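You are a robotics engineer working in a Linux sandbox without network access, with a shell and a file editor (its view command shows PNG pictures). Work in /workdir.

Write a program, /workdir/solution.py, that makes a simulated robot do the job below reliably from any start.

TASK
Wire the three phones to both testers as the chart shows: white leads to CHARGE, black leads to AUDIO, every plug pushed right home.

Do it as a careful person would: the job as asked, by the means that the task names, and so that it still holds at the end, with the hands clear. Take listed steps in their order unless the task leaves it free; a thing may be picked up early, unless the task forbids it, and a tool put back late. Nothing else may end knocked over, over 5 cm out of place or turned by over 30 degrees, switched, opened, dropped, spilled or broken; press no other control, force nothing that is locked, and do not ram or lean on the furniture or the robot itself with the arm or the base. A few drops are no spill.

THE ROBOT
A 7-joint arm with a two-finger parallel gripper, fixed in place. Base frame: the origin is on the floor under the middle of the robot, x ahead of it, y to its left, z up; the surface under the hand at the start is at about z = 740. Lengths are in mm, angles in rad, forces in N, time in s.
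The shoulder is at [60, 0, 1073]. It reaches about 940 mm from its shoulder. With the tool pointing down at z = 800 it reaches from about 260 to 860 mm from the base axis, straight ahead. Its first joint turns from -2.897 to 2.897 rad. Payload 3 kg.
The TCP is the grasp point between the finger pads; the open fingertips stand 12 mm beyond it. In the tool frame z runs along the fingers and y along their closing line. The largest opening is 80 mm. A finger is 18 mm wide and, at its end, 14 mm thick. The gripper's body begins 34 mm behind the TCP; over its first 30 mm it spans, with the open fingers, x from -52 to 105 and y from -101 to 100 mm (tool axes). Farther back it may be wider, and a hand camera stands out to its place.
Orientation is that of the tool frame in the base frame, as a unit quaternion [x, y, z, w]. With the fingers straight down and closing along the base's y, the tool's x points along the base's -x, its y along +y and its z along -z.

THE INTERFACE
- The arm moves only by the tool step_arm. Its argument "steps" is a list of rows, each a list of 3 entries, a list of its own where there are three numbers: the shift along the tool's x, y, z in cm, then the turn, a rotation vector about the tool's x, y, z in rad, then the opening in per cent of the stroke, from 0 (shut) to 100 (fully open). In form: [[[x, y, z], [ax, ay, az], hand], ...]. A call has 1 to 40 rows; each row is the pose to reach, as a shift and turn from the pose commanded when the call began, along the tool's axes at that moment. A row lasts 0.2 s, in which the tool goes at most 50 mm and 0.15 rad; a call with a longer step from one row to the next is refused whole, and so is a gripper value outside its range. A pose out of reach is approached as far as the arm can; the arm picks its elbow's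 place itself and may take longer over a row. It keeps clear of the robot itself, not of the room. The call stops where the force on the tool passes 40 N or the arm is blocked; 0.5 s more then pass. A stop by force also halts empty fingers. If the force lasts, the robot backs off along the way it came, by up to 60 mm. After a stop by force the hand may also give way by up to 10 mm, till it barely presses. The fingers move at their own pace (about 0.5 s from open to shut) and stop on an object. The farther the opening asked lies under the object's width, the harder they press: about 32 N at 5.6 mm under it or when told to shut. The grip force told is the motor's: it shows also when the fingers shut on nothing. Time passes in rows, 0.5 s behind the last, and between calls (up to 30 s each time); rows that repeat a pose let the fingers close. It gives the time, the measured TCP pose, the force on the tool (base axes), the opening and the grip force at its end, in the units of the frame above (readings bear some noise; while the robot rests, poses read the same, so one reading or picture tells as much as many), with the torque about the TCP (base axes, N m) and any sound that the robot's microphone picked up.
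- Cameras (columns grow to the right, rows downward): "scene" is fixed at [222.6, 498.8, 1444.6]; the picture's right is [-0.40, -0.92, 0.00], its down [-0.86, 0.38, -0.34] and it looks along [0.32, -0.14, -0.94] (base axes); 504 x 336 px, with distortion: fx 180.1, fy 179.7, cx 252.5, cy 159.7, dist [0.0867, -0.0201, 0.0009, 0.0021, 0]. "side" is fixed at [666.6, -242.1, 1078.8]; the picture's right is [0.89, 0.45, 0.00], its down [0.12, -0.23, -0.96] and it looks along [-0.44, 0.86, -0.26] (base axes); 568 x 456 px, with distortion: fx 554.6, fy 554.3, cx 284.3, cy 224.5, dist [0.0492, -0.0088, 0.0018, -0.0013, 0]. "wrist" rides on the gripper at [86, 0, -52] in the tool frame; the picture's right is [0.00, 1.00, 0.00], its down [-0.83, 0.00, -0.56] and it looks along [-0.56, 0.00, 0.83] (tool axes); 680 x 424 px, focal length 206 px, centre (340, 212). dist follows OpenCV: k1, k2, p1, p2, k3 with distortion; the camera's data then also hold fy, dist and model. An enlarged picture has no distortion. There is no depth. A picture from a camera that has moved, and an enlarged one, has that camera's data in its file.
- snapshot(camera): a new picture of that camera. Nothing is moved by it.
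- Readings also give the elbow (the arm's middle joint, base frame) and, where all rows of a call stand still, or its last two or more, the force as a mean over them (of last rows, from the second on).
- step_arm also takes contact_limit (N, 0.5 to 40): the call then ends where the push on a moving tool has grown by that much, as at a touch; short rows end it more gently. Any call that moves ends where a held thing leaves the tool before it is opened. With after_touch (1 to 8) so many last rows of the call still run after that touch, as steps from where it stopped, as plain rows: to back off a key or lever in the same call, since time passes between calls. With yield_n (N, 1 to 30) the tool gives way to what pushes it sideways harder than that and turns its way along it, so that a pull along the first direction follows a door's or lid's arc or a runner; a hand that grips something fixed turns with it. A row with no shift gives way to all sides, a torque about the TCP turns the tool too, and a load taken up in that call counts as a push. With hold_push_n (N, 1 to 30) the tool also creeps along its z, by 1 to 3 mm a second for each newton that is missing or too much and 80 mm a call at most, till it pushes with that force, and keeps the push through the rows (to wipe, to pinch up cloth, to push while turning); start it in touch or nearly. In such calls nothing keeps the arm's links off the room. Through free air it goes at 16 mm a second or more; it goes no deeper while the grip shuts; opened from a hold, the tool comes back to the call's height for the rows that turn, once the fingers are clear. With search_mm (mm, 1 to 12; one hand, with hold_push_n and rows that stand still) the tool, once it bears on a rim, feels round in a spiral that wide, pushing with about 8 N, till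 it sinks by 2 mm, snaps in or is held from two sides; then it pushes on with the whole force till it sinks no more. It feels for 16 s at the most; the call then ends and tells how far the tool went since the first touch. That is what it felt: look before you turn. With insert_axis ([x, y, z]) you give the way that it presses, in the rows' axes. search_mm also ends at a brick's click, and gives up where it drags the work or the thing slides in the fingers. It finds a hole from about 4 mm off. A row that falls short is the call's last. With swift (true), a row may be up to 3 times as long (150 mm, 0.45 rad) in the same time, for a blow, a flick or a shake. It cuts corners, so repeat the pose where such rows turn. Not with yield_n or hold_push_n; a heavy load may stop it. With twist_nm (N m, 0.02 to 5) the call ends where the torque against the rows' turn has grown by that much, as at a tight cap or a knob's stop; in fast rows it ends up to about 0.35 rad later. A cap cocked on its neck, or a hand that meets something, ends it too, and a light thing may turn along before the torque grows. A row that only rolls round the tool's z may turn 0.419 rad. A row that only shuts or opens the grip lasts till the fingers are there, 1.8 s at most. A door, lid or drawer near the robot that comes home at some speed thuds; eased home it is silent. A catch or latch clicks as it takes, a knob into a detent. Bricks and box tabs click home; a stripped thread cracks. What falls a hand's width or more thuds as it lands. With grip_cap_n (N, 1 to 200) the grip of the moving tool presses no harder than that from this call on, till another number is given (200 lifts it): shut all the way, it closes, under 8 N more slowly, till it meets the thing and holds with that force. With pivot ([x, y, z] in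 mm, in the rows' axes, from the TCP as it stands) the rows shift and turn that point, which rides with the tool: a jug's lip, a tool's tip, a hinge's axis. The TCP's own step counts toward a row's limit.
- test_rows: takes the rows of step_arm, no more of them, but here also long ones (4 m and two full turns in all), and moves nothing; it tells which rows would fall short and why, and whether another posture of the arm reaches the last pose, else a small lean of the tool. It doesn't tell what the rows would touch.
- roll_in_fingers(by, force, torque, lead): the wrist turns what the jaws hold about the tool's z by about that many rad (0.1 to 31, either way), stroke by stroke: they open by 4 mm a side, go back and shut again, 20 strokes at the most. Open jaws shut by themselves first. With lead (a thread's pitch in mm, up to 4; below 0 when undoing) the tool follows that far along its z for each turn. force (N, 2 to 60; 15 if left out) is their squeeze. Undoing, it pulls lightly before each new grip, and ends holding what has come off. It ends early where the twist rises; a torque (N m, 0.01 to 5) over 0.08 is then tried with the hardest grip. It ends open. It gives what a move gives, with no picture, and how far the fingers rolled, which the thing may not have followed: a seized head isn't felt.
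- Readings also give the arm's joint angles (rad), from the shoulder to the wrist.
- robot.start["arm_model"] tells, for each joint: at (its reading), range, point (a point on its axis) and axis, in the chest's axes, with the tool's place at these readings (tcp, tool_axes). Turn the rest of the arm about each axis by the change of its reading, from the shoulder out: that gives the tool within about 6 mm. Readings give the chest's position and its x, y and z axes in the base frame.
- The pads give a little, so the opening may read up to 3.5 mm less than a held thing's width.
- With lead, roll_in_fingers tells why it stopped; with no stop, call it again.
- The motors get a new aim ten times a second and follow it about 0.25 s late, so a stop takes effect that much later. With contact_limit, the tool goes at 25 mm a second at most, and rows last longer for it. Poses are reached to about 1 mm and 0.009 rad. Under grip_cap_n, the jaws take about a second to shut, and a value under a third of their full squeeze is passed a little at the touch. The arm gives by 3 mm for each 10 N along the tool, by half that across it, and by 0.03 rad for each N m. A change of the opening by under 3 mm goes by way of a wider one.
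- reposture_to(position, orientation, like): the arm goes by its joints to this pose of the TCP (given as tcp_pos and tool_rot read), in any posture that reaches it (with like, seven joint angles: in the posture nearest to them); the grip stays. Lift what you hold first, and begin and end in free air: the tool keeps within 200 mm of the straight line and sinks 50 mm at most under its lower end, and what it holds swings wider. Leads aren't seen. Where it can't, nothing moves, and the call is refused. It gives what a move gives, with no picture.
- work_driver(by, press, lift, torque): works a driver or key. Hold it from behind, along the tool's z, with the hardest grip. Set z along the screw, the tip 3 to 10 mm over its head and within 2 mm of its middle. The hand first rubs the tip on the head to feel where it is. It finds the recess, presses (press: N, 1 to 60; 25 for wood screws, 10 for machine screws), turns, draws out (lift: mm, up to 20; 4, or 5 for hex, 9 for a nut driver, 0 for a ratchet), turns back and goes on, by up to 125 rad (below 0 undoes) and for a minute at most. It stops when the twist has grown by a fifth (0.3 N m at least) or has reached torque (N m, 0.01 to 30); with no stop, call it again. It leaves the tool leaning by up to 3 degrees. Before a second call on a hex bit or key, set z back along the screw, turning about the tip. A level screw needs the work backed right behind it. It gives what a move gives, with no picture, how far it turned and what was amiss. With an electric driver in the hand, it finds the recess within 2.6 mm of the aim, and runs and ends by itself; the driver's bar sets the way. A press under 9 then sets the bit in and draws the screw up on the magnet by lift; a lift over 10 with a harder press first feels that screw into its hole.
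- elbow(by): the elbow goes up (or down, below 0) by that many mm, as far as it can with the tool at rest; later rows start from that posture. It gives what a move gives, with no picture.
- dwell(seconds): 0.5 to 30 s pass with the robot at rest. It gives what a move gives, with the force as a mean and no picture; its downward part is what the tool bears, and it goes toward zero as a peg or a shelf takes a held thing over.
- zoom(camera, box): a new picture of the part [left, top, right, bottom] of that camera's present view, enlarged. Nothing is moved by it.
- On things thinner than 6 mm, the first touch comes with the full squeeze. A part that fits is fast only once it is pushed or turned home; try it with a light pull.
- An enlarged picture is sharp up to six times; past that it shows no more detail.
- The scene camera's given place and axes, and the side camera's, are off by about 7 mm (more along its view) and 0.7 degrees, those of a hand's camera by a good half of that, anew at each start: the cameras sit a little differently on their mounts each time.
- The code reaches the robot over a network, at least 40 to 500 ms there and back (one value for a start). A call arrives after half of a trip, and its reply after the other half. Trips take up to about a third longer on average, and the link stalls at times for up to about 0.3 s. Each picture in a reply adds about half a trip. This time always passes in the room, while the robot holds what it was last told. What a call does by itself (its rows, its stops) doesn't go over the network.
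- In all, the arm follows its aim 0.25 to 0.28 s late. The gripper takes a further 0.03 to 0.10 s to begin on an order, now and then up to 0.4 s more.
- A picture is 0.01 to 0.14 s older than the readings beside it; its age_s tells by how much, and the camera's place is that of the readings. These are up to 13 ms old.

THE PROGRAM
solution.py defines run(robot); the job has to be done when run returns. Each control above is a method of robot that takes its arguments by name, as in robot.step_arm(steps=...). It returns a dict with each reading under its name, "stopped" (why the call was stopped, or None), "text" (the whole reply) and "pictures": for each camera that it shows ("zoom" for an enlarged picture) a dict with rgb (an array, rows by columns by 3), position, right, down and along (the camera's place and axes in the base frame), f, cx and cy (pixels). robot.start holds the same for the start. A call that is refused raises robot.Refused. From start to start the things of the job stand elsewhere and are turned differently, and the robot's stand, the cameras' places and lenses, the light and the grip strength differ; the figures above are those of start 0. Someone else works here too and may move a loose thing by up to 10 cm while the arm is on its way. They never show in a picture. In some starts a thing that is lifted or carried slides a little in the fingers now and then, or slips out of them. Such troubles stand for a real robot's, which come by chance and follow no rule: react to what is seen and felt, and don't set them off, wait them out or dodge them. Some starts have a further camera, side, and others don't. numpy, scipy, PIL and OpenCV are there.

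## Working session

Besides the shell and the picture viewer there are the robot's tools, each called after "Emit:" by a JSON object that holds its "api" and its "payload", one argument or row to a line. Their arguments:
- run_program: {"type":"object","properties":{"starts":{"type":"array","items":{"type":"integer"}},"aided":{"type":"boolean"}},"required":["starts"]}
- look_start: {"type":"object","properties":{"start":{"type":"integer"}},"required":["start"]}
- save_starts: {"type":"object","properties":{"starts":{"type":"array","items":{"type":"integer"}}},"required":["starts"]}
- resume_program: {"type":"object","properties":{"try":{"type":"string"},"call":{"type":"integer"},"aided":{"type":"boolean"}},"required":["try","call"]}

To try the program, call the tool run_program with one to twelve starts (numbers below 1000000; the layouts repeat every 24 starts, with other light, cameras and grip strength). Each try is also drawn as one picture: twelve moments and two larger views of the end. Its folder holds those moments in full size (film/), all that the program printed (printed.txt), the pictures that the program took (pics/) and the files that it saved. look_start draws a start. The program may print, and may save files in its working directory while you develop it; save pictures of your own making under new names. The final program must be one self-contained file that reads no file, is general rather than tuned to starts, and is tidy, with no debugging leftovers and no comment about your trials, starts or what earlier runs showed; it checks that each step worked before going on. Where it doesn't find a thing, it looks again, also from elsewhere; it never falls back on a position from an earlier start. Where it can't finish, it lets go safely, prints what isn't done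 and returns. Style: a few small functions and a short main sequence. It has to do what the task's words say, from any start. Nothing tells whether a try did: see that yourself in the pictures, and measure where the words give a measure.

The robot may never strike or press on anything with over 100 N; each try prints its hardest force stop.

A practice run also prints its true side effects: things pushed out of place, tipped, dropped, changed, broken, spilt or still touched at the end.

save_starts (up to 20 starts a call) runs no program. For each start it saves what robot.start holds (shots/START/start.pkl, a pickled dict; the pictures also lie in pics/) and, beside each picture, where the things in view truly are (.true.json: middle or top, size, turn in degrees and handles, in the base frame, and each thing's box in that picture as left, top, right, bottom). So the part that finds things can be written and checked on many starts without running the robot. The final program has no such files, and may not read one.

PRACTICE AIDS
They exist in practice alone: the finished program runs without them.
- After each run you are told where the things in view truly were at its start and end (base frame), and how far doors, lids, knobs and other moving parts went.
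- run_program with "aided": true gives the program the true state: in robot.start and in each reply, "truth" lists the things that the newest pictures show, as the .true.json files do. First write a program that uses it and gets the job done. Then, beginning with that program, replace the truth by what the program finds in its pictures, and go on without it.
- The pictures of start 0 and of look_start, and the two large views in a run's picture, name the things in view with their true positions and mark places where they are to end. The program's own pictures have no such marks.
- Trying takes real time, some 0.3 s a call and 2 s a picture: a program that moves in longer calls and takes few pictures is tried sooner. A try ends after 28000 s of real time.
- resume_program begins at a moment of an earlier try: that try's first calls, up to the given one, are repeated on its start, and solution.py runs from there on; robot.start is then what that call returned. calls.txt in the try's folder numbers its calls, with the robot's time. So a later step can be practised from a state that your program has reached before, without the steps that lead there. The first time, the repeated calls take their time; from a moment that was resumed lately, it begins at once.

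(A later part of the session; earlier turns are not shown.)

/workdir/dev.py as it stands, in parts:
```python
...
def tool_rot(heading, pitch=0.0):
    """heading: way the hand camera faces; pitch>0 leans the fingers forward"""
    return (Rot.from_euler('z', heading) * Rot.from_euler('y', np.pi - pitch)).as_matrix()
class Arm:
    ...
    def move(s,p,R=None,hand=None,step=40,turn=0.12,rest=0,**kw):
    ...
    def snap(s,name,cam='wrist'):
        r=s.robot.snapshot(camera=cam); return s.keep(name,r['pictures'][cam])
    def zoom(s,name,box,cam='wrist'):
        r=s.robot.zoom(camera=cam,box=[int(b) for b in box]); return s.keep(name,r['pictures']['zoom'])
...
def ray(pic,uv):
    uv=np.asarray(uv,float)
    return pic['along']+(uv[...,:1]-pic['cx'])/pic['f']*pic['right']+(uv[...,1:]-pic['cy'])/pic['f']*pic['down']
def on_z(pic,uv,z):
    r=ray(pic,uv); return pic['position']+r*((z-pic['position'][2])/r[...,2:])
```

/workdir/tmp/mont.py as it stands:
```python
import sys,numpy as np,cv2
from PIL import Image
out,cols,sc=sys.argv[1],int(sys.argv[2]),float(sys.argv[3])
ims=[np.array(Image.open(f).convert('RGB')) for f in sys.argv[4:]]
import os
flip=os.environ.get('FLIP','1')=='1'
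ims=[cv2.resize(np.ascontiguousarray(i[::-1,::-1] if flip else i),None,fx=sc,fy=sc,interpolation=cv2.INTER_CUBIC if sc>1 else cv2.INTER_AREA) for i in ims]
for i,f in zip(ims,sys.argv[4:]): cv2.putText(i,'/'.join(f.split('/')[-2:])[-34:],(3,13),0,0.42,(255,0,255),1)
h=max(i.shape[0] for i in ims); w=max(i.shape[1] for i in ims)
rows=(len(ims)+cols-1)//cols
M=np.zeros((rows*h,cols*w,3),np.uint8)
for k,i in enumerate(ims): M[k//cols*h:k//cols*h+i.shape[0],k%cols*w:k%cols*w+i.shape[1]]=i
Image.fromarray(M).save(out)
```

View /workdir/tmp/a.png

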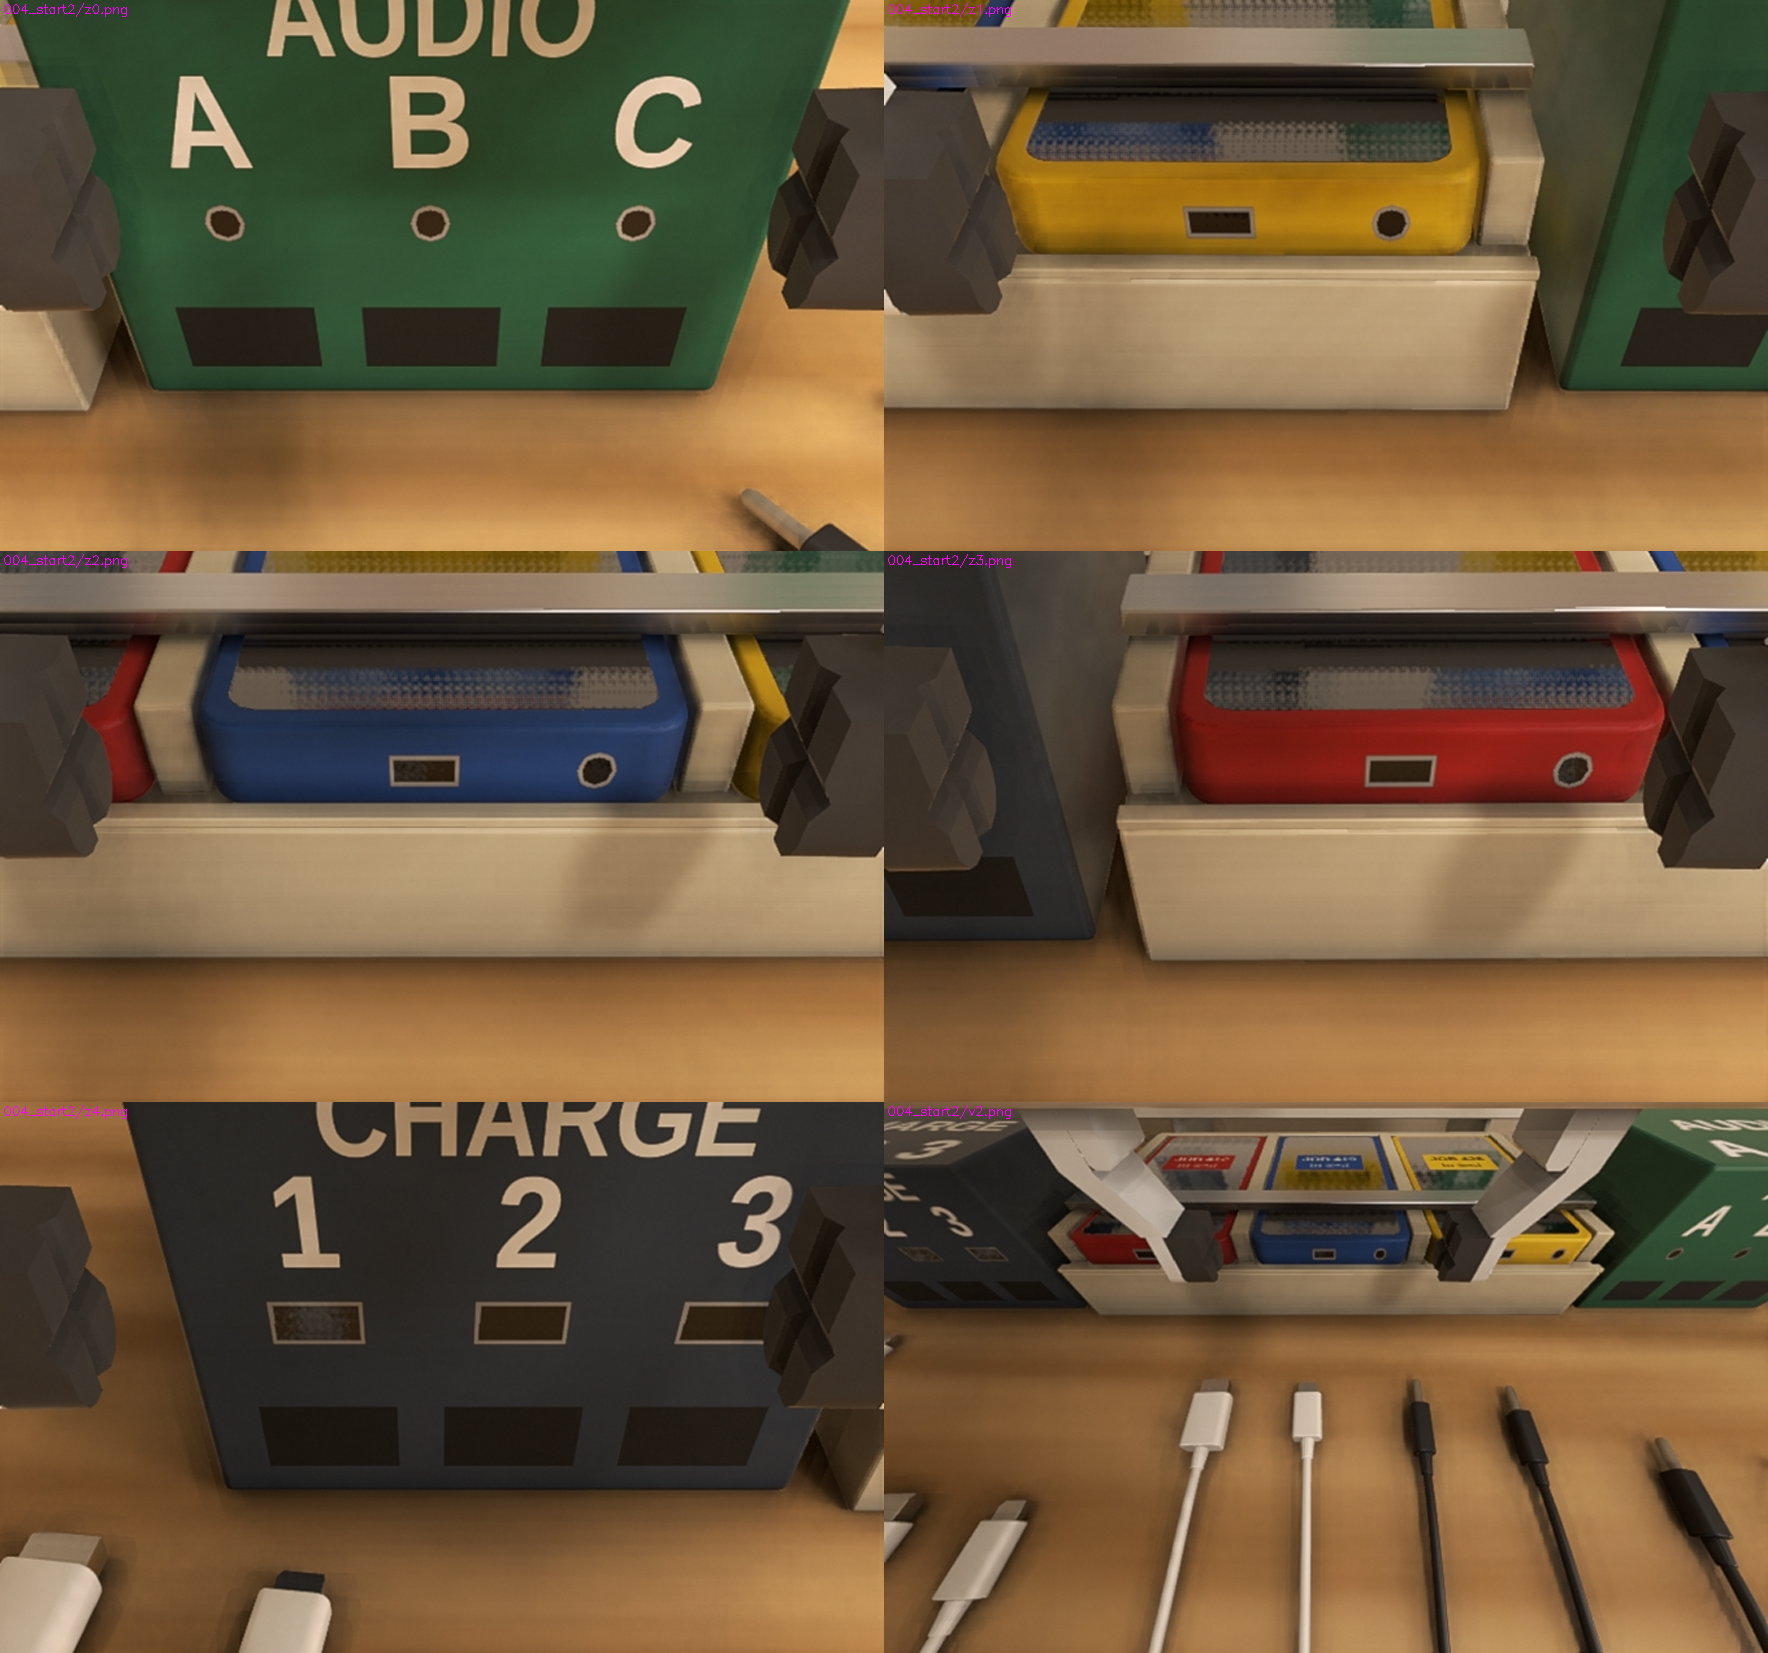

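```bash
cd /workdir; cat > tmp/m.py <<'E'
import sys; sys.path.insert(0,'/workdir')
from dev import *
np.set_printoptions(precision=1,suppress=True)
D='runs/004_start2/'
def L(n): return pickle.load(open(D+n+'.pkl','rb'))
def uv(k,x,y):
    x-= (k%2)*884; y-=(k//2)*551
    return np.array([679-((x+.5)/1.3-.5),423-((y+.5)/1.3-.5)])
def on_x(pic,u,x):
    r=ray(pic,u); return pic['position']+r*((x-pic['position'][0])/r[0])
z=[L(f'z{i}') for i in range(5)]
print('audio foot',on_z(z[0],uv(0,152,390),740),on_z(z[0],uv(0,712,390),740))
X=on_z(z[0],uv(0,430,390),740)[0]
for p in [(224,223),(430,223),(635,223),(412,223),(448,223),(430,206),(430,241),(362,307),(500,307),(430,366),(430,168),(430,77)]: print(p,on_x(z[0],uv(0,*p),X))
print('charge foot',on_z(z[4],uv(4,228,1489),740),on_z(z[4],uv(4,783,1489),740))
X=on_z(z[4],uv(4,500,1489),740)[0]
for p in [(316,1323),(522,1323),(475,1302),(571,1302),(475,1343),(566,1343)]: print(p,on_x(z[4],uv(4,*p),X))
print('cradle foot',on_z(z[1],uv(1,1507,408),740),on_z(z[3],uv(3,1150,959),740))
X=on_z(z[1],uv(1,1507,408),740)[0]
print(on_x(z[1],uv(1,1400,281),X),on_x(z[1],uv(1,1400,266),X))
for k,ps in [(1,[(1220,222),(1391,222),(1184,207),(1255,237)]),(2,[(424,771),(597,770)]),(3,[(1400,771),(1572,770)])]:
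    for p in ps: print(k,p,on_x(z[k],uv(k,*p),X+4))
E
python3 tmp/m.py; FLIP=0 python3 tmp/mont.py tmp/a.png 2 1.3 runs/004_start2/side.png runs/004_start2/top.png runs/004_start2/v0.png runs/004_start2/v4.png
```

```text
audio foot [692.2 -33.4 740. ] [ 692.3 -144.6  740. ]
(224, 223) [692.2 -55.2 775.2]
(430, 223) [692.2 -88.9 775.2]
(635, 223) [ 692.2 -122.3  775.2]
(412, 223) [692.2 -85.9 775.2]
(448, 223) [692.2 -91.8 775.2]
(430, 206) [692.2 -88.9 778.1]
(430, 241) [692.2 -88.8 772. ]
(362, 307) [692.2 -76.5 759.2]
(500, 307) [ 692.2 -101.3  759.2]
(430, 366) [692.2 -88.7 746. ]
(430, 168) [692.2 -88.9 784.2]
(430, 77) [692.2 -89.  797.1]
charge foot [693.  361.9 740. ] [693.1 250.9 740. ]
(316, 1323) [693.1 340.2 775.2]
(522, 1323) [693.1 306.2 775.2]
(475, 1302) [693.1 314.1 778.8]
(571, 1302) [693.1 298.6 778.8]
(475, 1343) [693.1 313.8 771.6]
(566, 1343) [693.1 298.5 771.6]
cradle foot [687.7 -26.1 740. ] [687.2 243.7 740. ]
[687.7  -3.1 767.9] [687.7  -3.  770.7]
1 (1220, 222) [691.7  26.8 776. ]
1 (1391, 222) [691.7  -1.3 776.1]
1 (1184, 207) [691.7  32.3 778.5]
1 (1255, 237) [691.7  21.2 773.4]
2 (424, 771) [691.7 112.3 775.8]
2 (597, 770) [691.7  84.1 776. ]
3 (1400, 771) [691.7 197.5 775.7]
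3 (1572, 770) [691.7 169.5 775.7]
```

View /workdir/tmp/a.png

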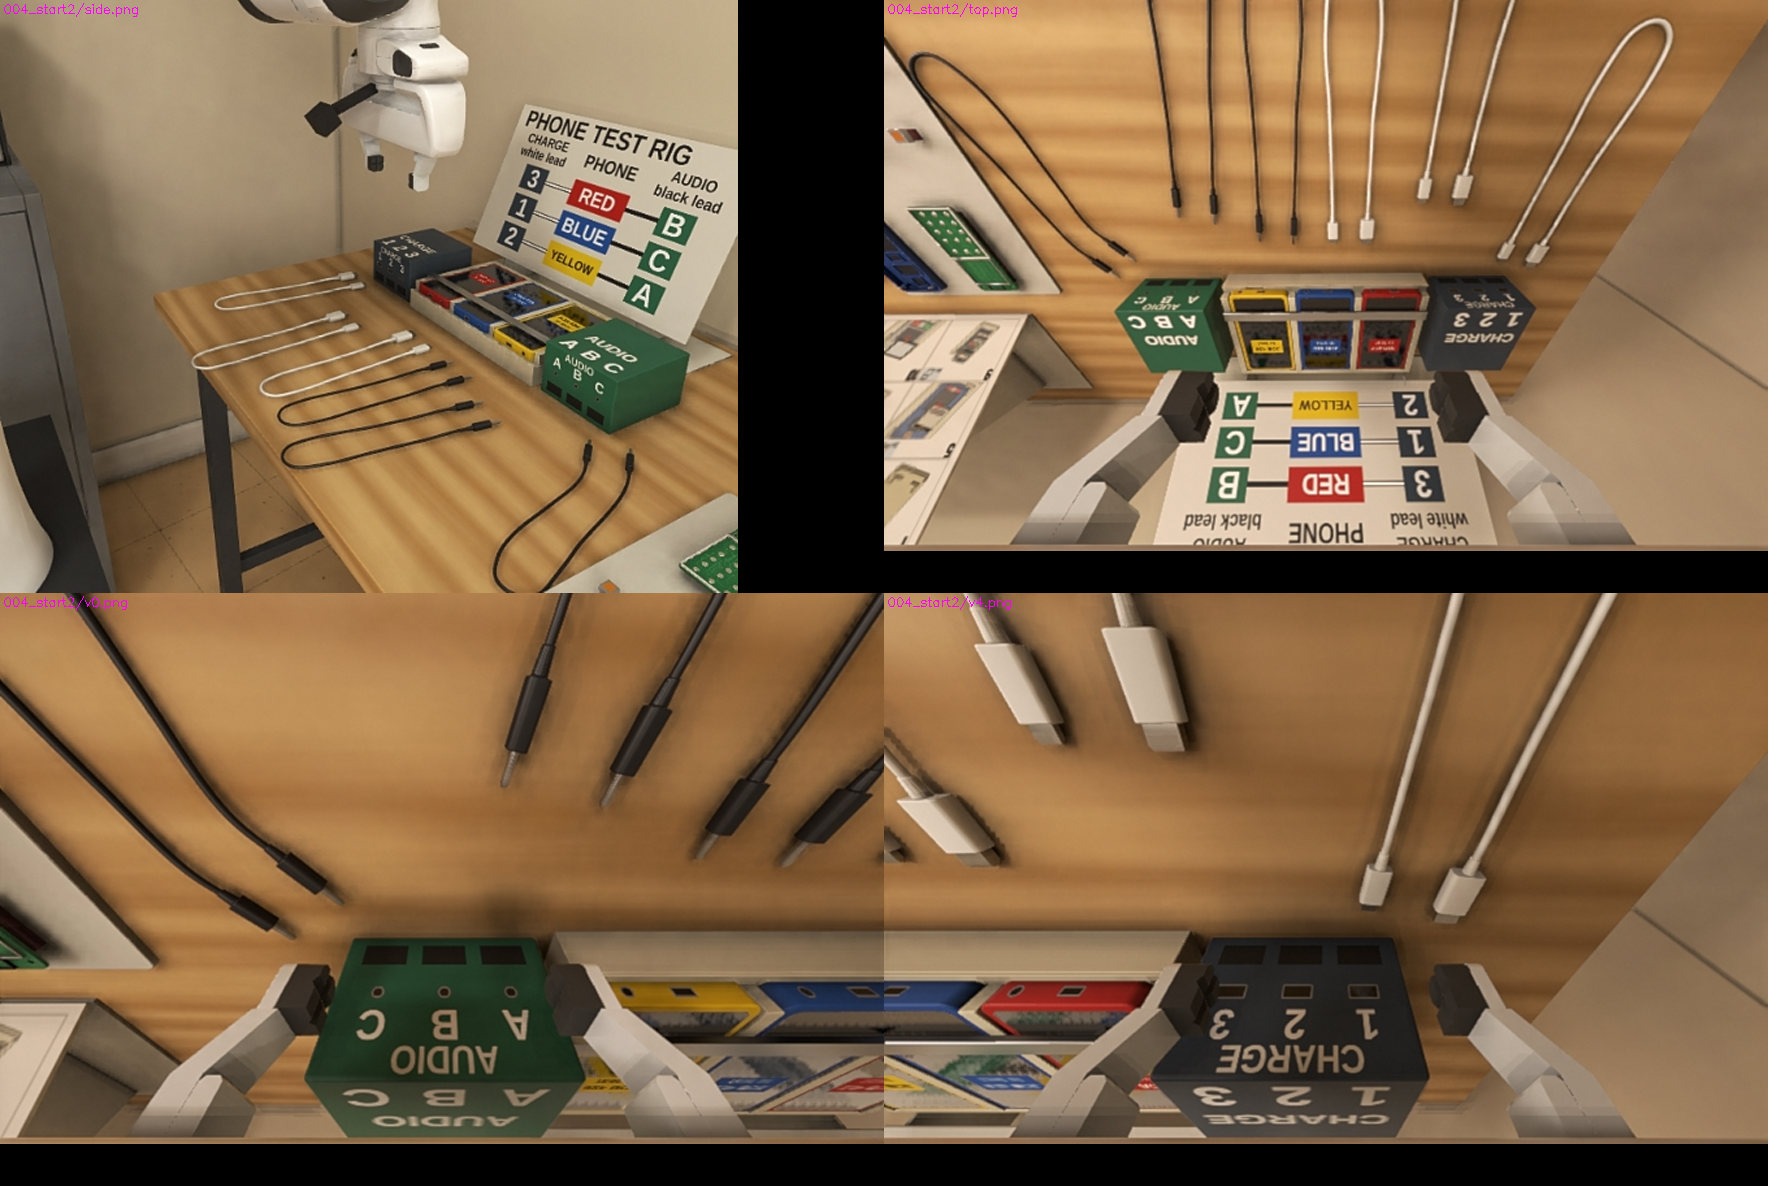

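```bash
cd /workdir; cat >> dev.py <<'E'
def brief(a,tag=''):
    r=a.r
    print(tag,'t',r['clock'],'p',r['tcp_pos'],'F',r.get('mean force',r['force']),'M',r['moment'],'gap',r['finger_gap'],'gf',r['gripper_force'],'stop',r['stopped'],{k:v for k,v in r.items() if k not in ('clock','tcp_pos','force','mean force','moment','finger_gap','gripper_force','stopped','text','pictures','truth','tool_rot','joint angles','elbow','chest position','chest axes',"joints allow a turn about the tool's z of")})
def zoom_at(a,name,P,k=6):
    C=np.array([86.4,0,-52.1]); al=np.array([-0.5631,0,0.8265]); dn=np.array([-0.8265,0,-0.5631])
    d=a.R.T@(np.array(P,float)-a.p)-C
    c=np.array([340+205.9*d[1]/(d@al),212+205.9*(d@dn)/(d@al)])
    w,h=340/k,212/k
    return a.zoom(name,[c[0]-w,c[1]-h,c[0]+w,c[1]+h])
def plugs(r):
    for t in r.get('truth',[]):
        if 'plug' in t['name']: print('   ',t['name'],t['centre'],t['yaw'],t['tilt'],t['foot_top_z'])
E
cat > solution.py <<'E'
import sys; sys.path.insert(0,'/workdir')
from dev import *
import time
def run(robot):
    a=Arm(robot)
    R=tool_rot(0,0)
    # top views of plugs
    for n,(x,y) in dict(w=(612,162),s=(613,120),b=(611,72)).items():
        a.move([x+60,y,830],R,100,rest=1)
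        zoom_at(a,'top_'+n,[x,y,744],3)
    R=tool_rot(np.radians(1),0)
    a.move([610,162,800],R,40); 
    a.move([610,162,762],R,40,rest=2); brief(a)
    zoom_at(a,'pre',[615,162,744],3)
    a.move([610,162,745],R,40,step=1,contact_limit=3); brief(a,'touch')
    a.r=robot.dwell(seconds=0.5); brief(a)
    a.move(a.p+[0,0,1.0],R,40,rest=2); brief(a)
    a.move(a.p,R,0); brief(a,'shut')
    zoom_at(a,'grip',[615,162,744],4)
    a.move([610,162,790],R,rest=2); brief(a,'lift')
    zoom_at(a,'lift',a.p+[5,0,-9],4)
    a.move([650,272,784],tool_rot(0),step=20,rest=2); brief(a,'front')
    zoom_at(a,'front',a.p+[15,0,-9],4)
    a.snap('frontw'); plugs(a.r)
    a.snap('fronts','side')
E
```

```text
(no output)
```

Emit:
{"api": "run_program", "payload": {
  "starts": [2],
  "aided": true
}}

```text
start 2: the program ran to its end; ended at 21 s after 20 calls; force stops 0; side effects: tr white2 a is still touched; picture: runs/005_start2/film.png
truly, at the start (base frame, mm): white usb lead middle [522.0, 383.0, 742.0]; wide white plug middle [649.0, 388.0, 744.0], turned -97.0 degrees; slim white plug middle [644.0, 346.0, 743.0], turned -97.0 degrees; white usb lead middle [437.0, 243.0, 742.0]; wide white plug middle [562.0, 265.0, 744.0], turned -89.0 degrees; slim white plug middle [562.0, 223.0, 743.0], turned -89.0 degrees; white usb lead middle [487.0, 138.0, 742.0]; wide white plug middle [612.0, 162.0, 744.0], turned -89.0 degrees; slim white plug middle [613.0, 120.0, 743.0], turned -89.0 degrees; black audio lead middle [481.0, 63.0, 742.0]; black plug middle [611.0, 72.0, 744.0], turned -95.0 degrees; black plug middle [607.0, 30.0, 744.0], turned -95.0 degrees; black audio lead middle [453.0, -16.0, 742.0]; black plug middle [583.0, -20.0, 744.0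], turned -101.0 degrees; black plug middle [574.0, -61.0, 744.0], turned -101.0 degrees; black audio lead middle [536.0, -220.0, 742.0]
truly, at the end (base frame, mm): white usb lead middle [522.0, 383.0, 742.0]; wide white plug middle [649.0, 388.0, 744.0], turned -97.0 degrees; slim white plug middle [644.0, 346.0, 743.0], turned -97.0 degrees; white usb lead middle [437.0, 243.0, 742.0]; wide white plug middle [562.0, 265.0, 744.0], turned -89.0 degrees; slim white plug middle [562.0, 223.0, 743.0], turned -89.0 degrees; white usb lead middle [515.0, 215.0, 749.0]; wide white plug middle [653.0, 272.0, 775.0], turned -89.0 degrees; slim white plug middle [614.0, 121.0, 743.0], turned -100.0 degrees; black audio lead middle [481.0, 63.0, 742.0]; black plug middle [611.0, 72.0, 744.0], turned -95.0 degrees; black plug middle [607.0, 30.0, 744.0], turned -95.0 degrees; black audio lead middle [453.0, -16.0, 742.0]; black plug middle [583.0, -20.0, 744.0], turned -101.0 degrees; black plug middle [574.0, -61.0, 744.0], turned -101.0 degrees; black audio lead middle [536.0, -220.0, 742.0]
 t 8.7 p [608.9, 159.7, 762.2] F [0.35, 0.11, -0.48] M [0.02, -0.04, -0.03] gap 32.0 gf 0.0 stop None {}
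touch t 12.4 p [609.4, 162.8, 752.6] F [0.1, -0.1, 0.5] M [-0.02, -0.01, -0.03] gap 32.0 gf 0.1 stop stopped in row 14: the force on the tool changed by as much as was asked; the commanded pose now lies on the row's line, as far along as the tool got {'stopped in row 14': "the force on the tool changed by as much as was asked; the commanded pose now lies on the row's line, as far along as the tool got"}
 t 13.5 p [609.5, 162.9, 752.5] F [-0.02, -0.04, -0.05] M [0.06, -0.02, 0.02] gap 32.0 gf 0.0 stop None {}
 t 14.7 p [609.5, 163.0, 753.3] F [-0.03, -0.09, -0.09] M [0.04, 0.0, 0.02] gap 32.0 gf 0.1 stop None {}
shut t 15.5 p [609.5, 162.7, 753.2] F [0.3, 0.0, -0.5] M [0.02, 0.0, 0.0] gap 14.7 gf 40.9 stop None {}
lift t 17.1 p [609.6, 160.0, 790.5] F [-0.6, -0.03, 0.36] M [-0.03, -0.03, 0.03] gap 14.7 gf 41.0 stop None {}
front t 19.7 p [650.0, 271.7, 783.4] F [-0.15, 0.24, -0.44] M [-0.02, 0.0, 0.03] gap 14.7 gf 41.2 stop None {}
    wide white plug [649.0, 388.0, 744.0] -97.0 90 [740.0, 748.0]
    slim white plug [644.0, 346.0, 743.0] -97.0 90 [740.0, 746.0]
    wide white plug [562.0, 265.0, 744.0] -89.0 90 [740.0, 748.0]
    slim white plug [562.0, 223.0, 743.0] -89.0 90 [740.0, 746.0]
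    wide white plug [653.0, 272.0, 775.0] -89.0 90 [771.0, 779.0]
    slim white plug [614.0, 121.0, 743.0] -100.0 90 [740.0, 746.0]
    black plug [611.0, 72.0, 744.0] -95.0 90 [740.0, 748.0]
    black plug [607.0, 30.0, 744.0] -95.0 90 [740.0, 748.0]
    black plug [583.0, -20.0, 744.0] -101.0 90 [740.0, 748.0]
    black plug [574.0, -61.0, 744.0] -101.0 90 [740.0, 748.0]
```

```bash
cd /workdir; D=runs/005_start2; python3 tmp/mont.py tmp/a.png 3 0.95 $D/top_?.png $D/pre.png $D/grip.png $D/lift.png $D/front.png $D/frontw.png $D/fronts.png
```

```text
(no output)
```

View /workdir/tmp/a.png

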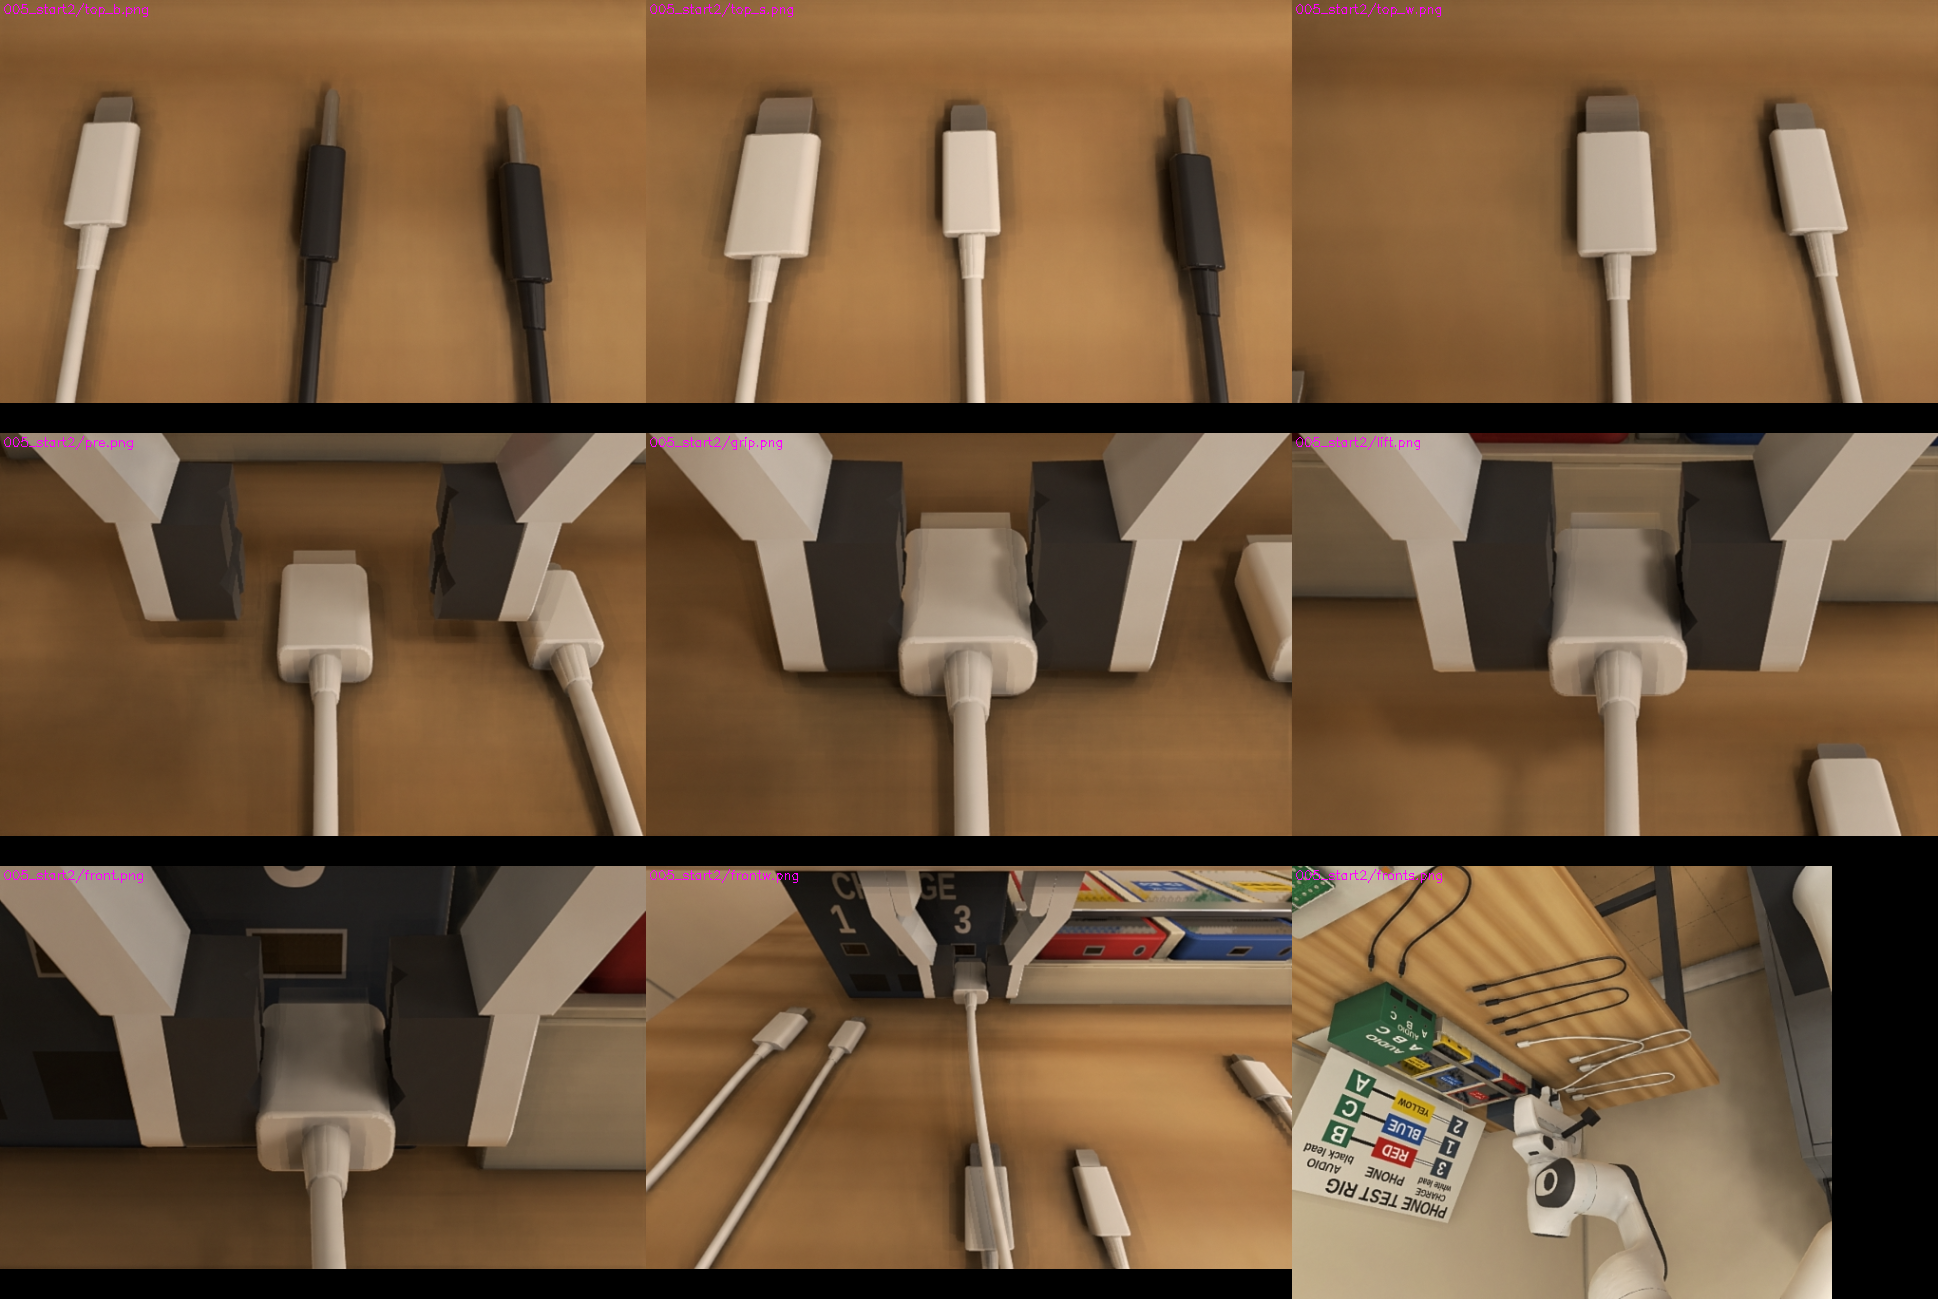

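```bash
cd /workdir; cat >> dev.py <<'E'
class Arm2(Arm):
    """keeps the commanded pose"""
    def __init__(s,robot):
        super().__init__(robot); s.cp=s.p; s.cR=s.R
    def move(s,p,R=None,hand=None,step=40,turn=0.12,rest=0,**kw):
        if hand is not None: s.hand=hand
        R=s.cR if R is None else R
        p=np.array(p,float)
        d=s.cR.T@(p-s.cp); w=Rot.from_matrix(s.cR.T@R).as_rotvec()
        n=int(max(1,np.ceil(np.linalg.norm(d)/step),np.ceil(np.linalg.norm(w)/turn)))
        rows=[[(d*k/n/10).tolist(),(w*k/n).tolist(),float(s.hand)] for k in range(1,n+1)]
        rows+=[rows[-1]]*rest
        s.r=s.robot.step_arm(steps=rows,**kw)
        if s.r['stopped'] and np.linalg.norm(d)>0:
            u=(p-s.cp)/np.linalg.norm(d); s.cp=s.cp+u*((s.p-s.cp)@u)
        else: s.cp=p
        s.cR=R
        return s.r
    def err(s,tag=''):
        print(tag,'t',s.r['clock'],'cmd',np.round(s.cp,1),'err',np.round(s.p-s.cp,1),'rot mrad',np.round(1000*Rot.from_matrix(s.R@s.cR.T).as_rotvec()),'F',s.r.get('mean force',s.r['force']),'M',s.r['moment'],'gap',s.r['finger_gap'],'stop' if s.r['stopped'] else '')
E
cat > solution.py <<'E'
import sys; sys.path.insert(0,'/workdir')
from dev import *
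import time
def run(robot):
    a=Arm2(robot)
    R=tool_rot(np.radians(1),0)
    a.move([610,162,800],R,40); a.err()
    for i in range(3): a.move(a.cp,rest=2); a.err('rest')
    a.move([610,162,760],R,40); a.err()
    a.move(a.cp,rest=2); a.err('rest')
    for d in ([0,.3,0],[0,.3,0],[0,.3,0],[0,-.3,0],[0,-.3,0],[0,-.3,0],[0,0,.3],[0,0,.3],[0,0,-.3],[0,0,-.3],[0,0,-.3],[0,0,-.3]):
        a.move(a.cp+d); a.err('small')
    a.move([607,162,753.3],R,40,rest=2); a.err()
    a.move(a.cp,R,0); a.err('shut')
    a.move([607,162,790],R); a.err('lift')
    R=tool_rot(0)
    a.move([660,272,784],R,step=20); a.err('front')
    a.move(a.cp,rest=2); a.err('rest')
    for dy,dz in [(0,0),(1,0),(2,0),(-1,0),(-2,0),(0,1),(0,2),(0,-1),(0,-2)]:
        a.move([660,272+dy,784+dz],R,rest=2); a.err(f'--- {dy} {dz}')
        a.move([672,272+dy,784+dz],R,step=1,contact_limit=5); a.err('push')
        a.r=robot.dwell(seconds=0.5); a.err('dwell')
        a.move([660,272+dy,784+dz],R,step=3); 
    zoom_at(a,'front',a.p+[15,0,-9],4); plugs(a.r)
E
```

```text
(no output)
```

Emit:
{"api": "run_program", "payload": {
  "starts": [2],
  "aided": true
}}

```text
start 2: the program ran to its end; ended at 64 s after 60 calls; force stops 0; side effects: tr white2 a is still touched; picture: runs/006_start2/film.png
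truly, at the start (base frame, mm): white usb lead middle [522.0, 383.0, 742.0]; wide white plug middle [649.0, 388.0, 744.0], turned -97.0 degrees; slim white plug middle [644.0, 346.0, 743.0], turned -97.0 degrees; white usb lead middle [437.0, 243.0, 742.0]; wide white plug middle [562.0, 265.0, 744.0], turned -89.0 degrees; slim white plug middle [562.0, 223.0, 743.0], turned -89.0 degrees; white usb lead middle [487.0, 138.0, 742.0]; wide white plug middle [612.0, 162.0, 744.0], turned -89.0 degrees; slim white plug middle [613.0, 120.0, 743.0], turned -89.0 degrees; black audio lead middle [481.0, 63.0, 742.0]; black plug middle [611.0, 72.0, 744.0], turned -95.0 degrees; black plug middle [607.0, 30.0, 744.0], turned -95.0 degrees; black audio lead middle [453.0, -16.0, 742.0]; black plug middle [583.0, -20.0, 744.0], turned -101.0 degrees; black plug middle [574.0, -61.0, 744.0], turned -101.0 degrees; black audio lead middle [536.0, -220.0, 742.0]
truly, at the end (base frame, mm): white usb lead middle [522.0, 383.0, 742.0]; wide white plug middle [649.0, 388.0, 744.0], turned -97.0 degrees; slim white plug middle [644.0, 346.0, 743.0], turned -97.0 degrees; white usb lead middle [437.0, 243.0, 742.0]; wide white plug middle [562.0, 265.0, 744.0], turned -89.0 degrees; slim white plug middle [562.0, 223.0, 743.0], turned -89.0 degrees; white usb lead middle [522.0, 217.0, 747.0]; wide white plug middle [665.0, 273.0, 771.0], turned -90.0 degrees; slim white plug middle [614.0, 120.0, 743.0], turned -99.0 degrees; black audio lead middle [481.0, 63.0, 742.0]; black plug middle [611.0, 72.0, 744.0], turned -95.0 degrees; black plug middle [607.0, 30.0, 744.0], turned -95.0 degrees; black audio lead middle [453.0, -16.0, 742.0]; black plug middle [583.0, -20.0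, 744.0], turned -101.0 degrees; black plug middle [574.0, -61.0, 744.0], turned -101.0 degrees; black audio lead middle [536.0, -220.0, 742.0]
ush t 43.8 cmd [658.9 270.  784. ] err [0. 0. 0.] rot mrad [0. 4. 0.] F [-1.7, -0.6, 0.1] M [0.02, 0.01, 0.0] gap 14.4 stop
dwell t 44.9 cmd [658.9 270.  784. ] err [0.  0.1 0. ] rot mrad [0. 4. 0.] F [-0.72, 0.05, 0.18] M [-0.01, 0.02, -0.02] gap 14.4 
--- 0 1 t 46.9 cmd [660. 272. 785.] err [-0.9  0.  -0.7] rot mrad [-2.  8. -2.] F [-4.89, -1.66, -1.01] M [-0.01, 0.07, -0.08] gap 14.4 
push t 48.1 cmd [659.1 272.  785. ] err [0.  0.  0.5] rot mrad [0. 4. 0.] F [-1.0, -0.5, -0.2] M [0.0, -0.01, -0.04] gap 14.4 stop
dwell t 49.3 cmd [659.1 272.  785. ] err [ 0.  -0.1  0.3] rot mrad [0. 4. 0.] F [-0.64, 0.01, -0.03] M [0.01, 0.01, 0.0] gap 14.4 
--- 0 2 t 51.3 cmd [660. 272. 786.] err [-0.9  0.2 -1.4] rot mrad [0. 6. 0.] F [-3.05, -0.64, 0.72] M [-0.01, 0.05, -0.01] gap 14.4 
push t 52.6 cmd [659.1 272.  786. ] err [ 0.   0.3 -1.1] rot mrad [-2.  8. -2.] F [-0.9, 0.2, 0.6] M [-0.01, -0.02, 0.0] gap 14.4 stop
dwell t 53.7 cmd [659.1 272.  786. ] err [-0.1  0.4  0. ] rot mrad [ 0.  0. -2.] F [-0.75, -0.23, 0.05] M [-0.02, 0.01, -0.01] gap 14.4 
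--- 0 -1 t 55.7 cmd [660. 272. 783.] err [-1.   0.5 -0.2] rot mrad [-2.  2. -2.] F [-2.78, -0.08, -0.28] M [0.0, 0.02, 0.0] gap 14.4 
push t 57.0 cmd [659. 272. 783.] err [ 0.   0.4 -0.2] rot mrad [-2.  6. -4.] F [-1.0, -0.1, 0.6] M [-0.02, 0.0, 0.04] gap 14.4 stop
dwell t 58.1 cmd [659. 272. 783.] err [ 0.   0.5 -0.2] rot mrad [-2.  6. -4.] F [-0.73, -0.18, -0.21] M [0.0, 0.03, -0.01] gap 14.4 
--- 0 -2 t 60.2 cmd [660. 272. 782.] err [-0.9  1.   0.4] rot mrad [-2.  6. -4.] F [-3.27, -0.63, 0.58] M [0.02, 0.02, -0.01] gap 14.4 
push t 61.6 cmd [659.2 272.  782. ] err [0.  1.1 0. ] rot mrad [-2.  2. -0.] F [-2.5, 0.7, -1.2] M [0.03, 0.01, 0.02] gap 14.4 stop
dwell t 62.7 cmd [659.2 272.  782. ] err [-0.1  1.1 -0.1] rot mrad [-2.  2. -0.] F [-1.36, 0.12, -0.18] M [-0.01, 0.0, 0.01] gap 14.4 
    wide white plug [649.0, 388.0, 744.0] -97.0 90 [740.0, 748.0]
    slim white plug [644.0, 346.0, 743.0] -97.0 90 [740.0, 746.0]
    wide white plug [562.0, 265.0, 744.0] -89.0 90 [740.0, 748.0]
    slim white plug [562.0, 223.0, 743.0] -89.0 90 [740.0, 746.0]
    wide white plug [665.0, 273.0, 771.0] -90.0 94 [766.0, 777.0]
    slim white plug [614.0, 120.0, 743.0] -99.0 90 [740.0, 746.0]
    black plug [611.0, 72.0, 744.0] -95.0 90 [740.0, 748.0]
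    black plug [607.0, 30.0, 744.0] -95.0 90 [740.0, 748.0]
    black plug [583.0, -20.0, 744.0] -101.0 90 [740.0, 748.0]
    black plug [574.0, -61.0, 744.0] -101.0 90 [740.0, 748.0]
```

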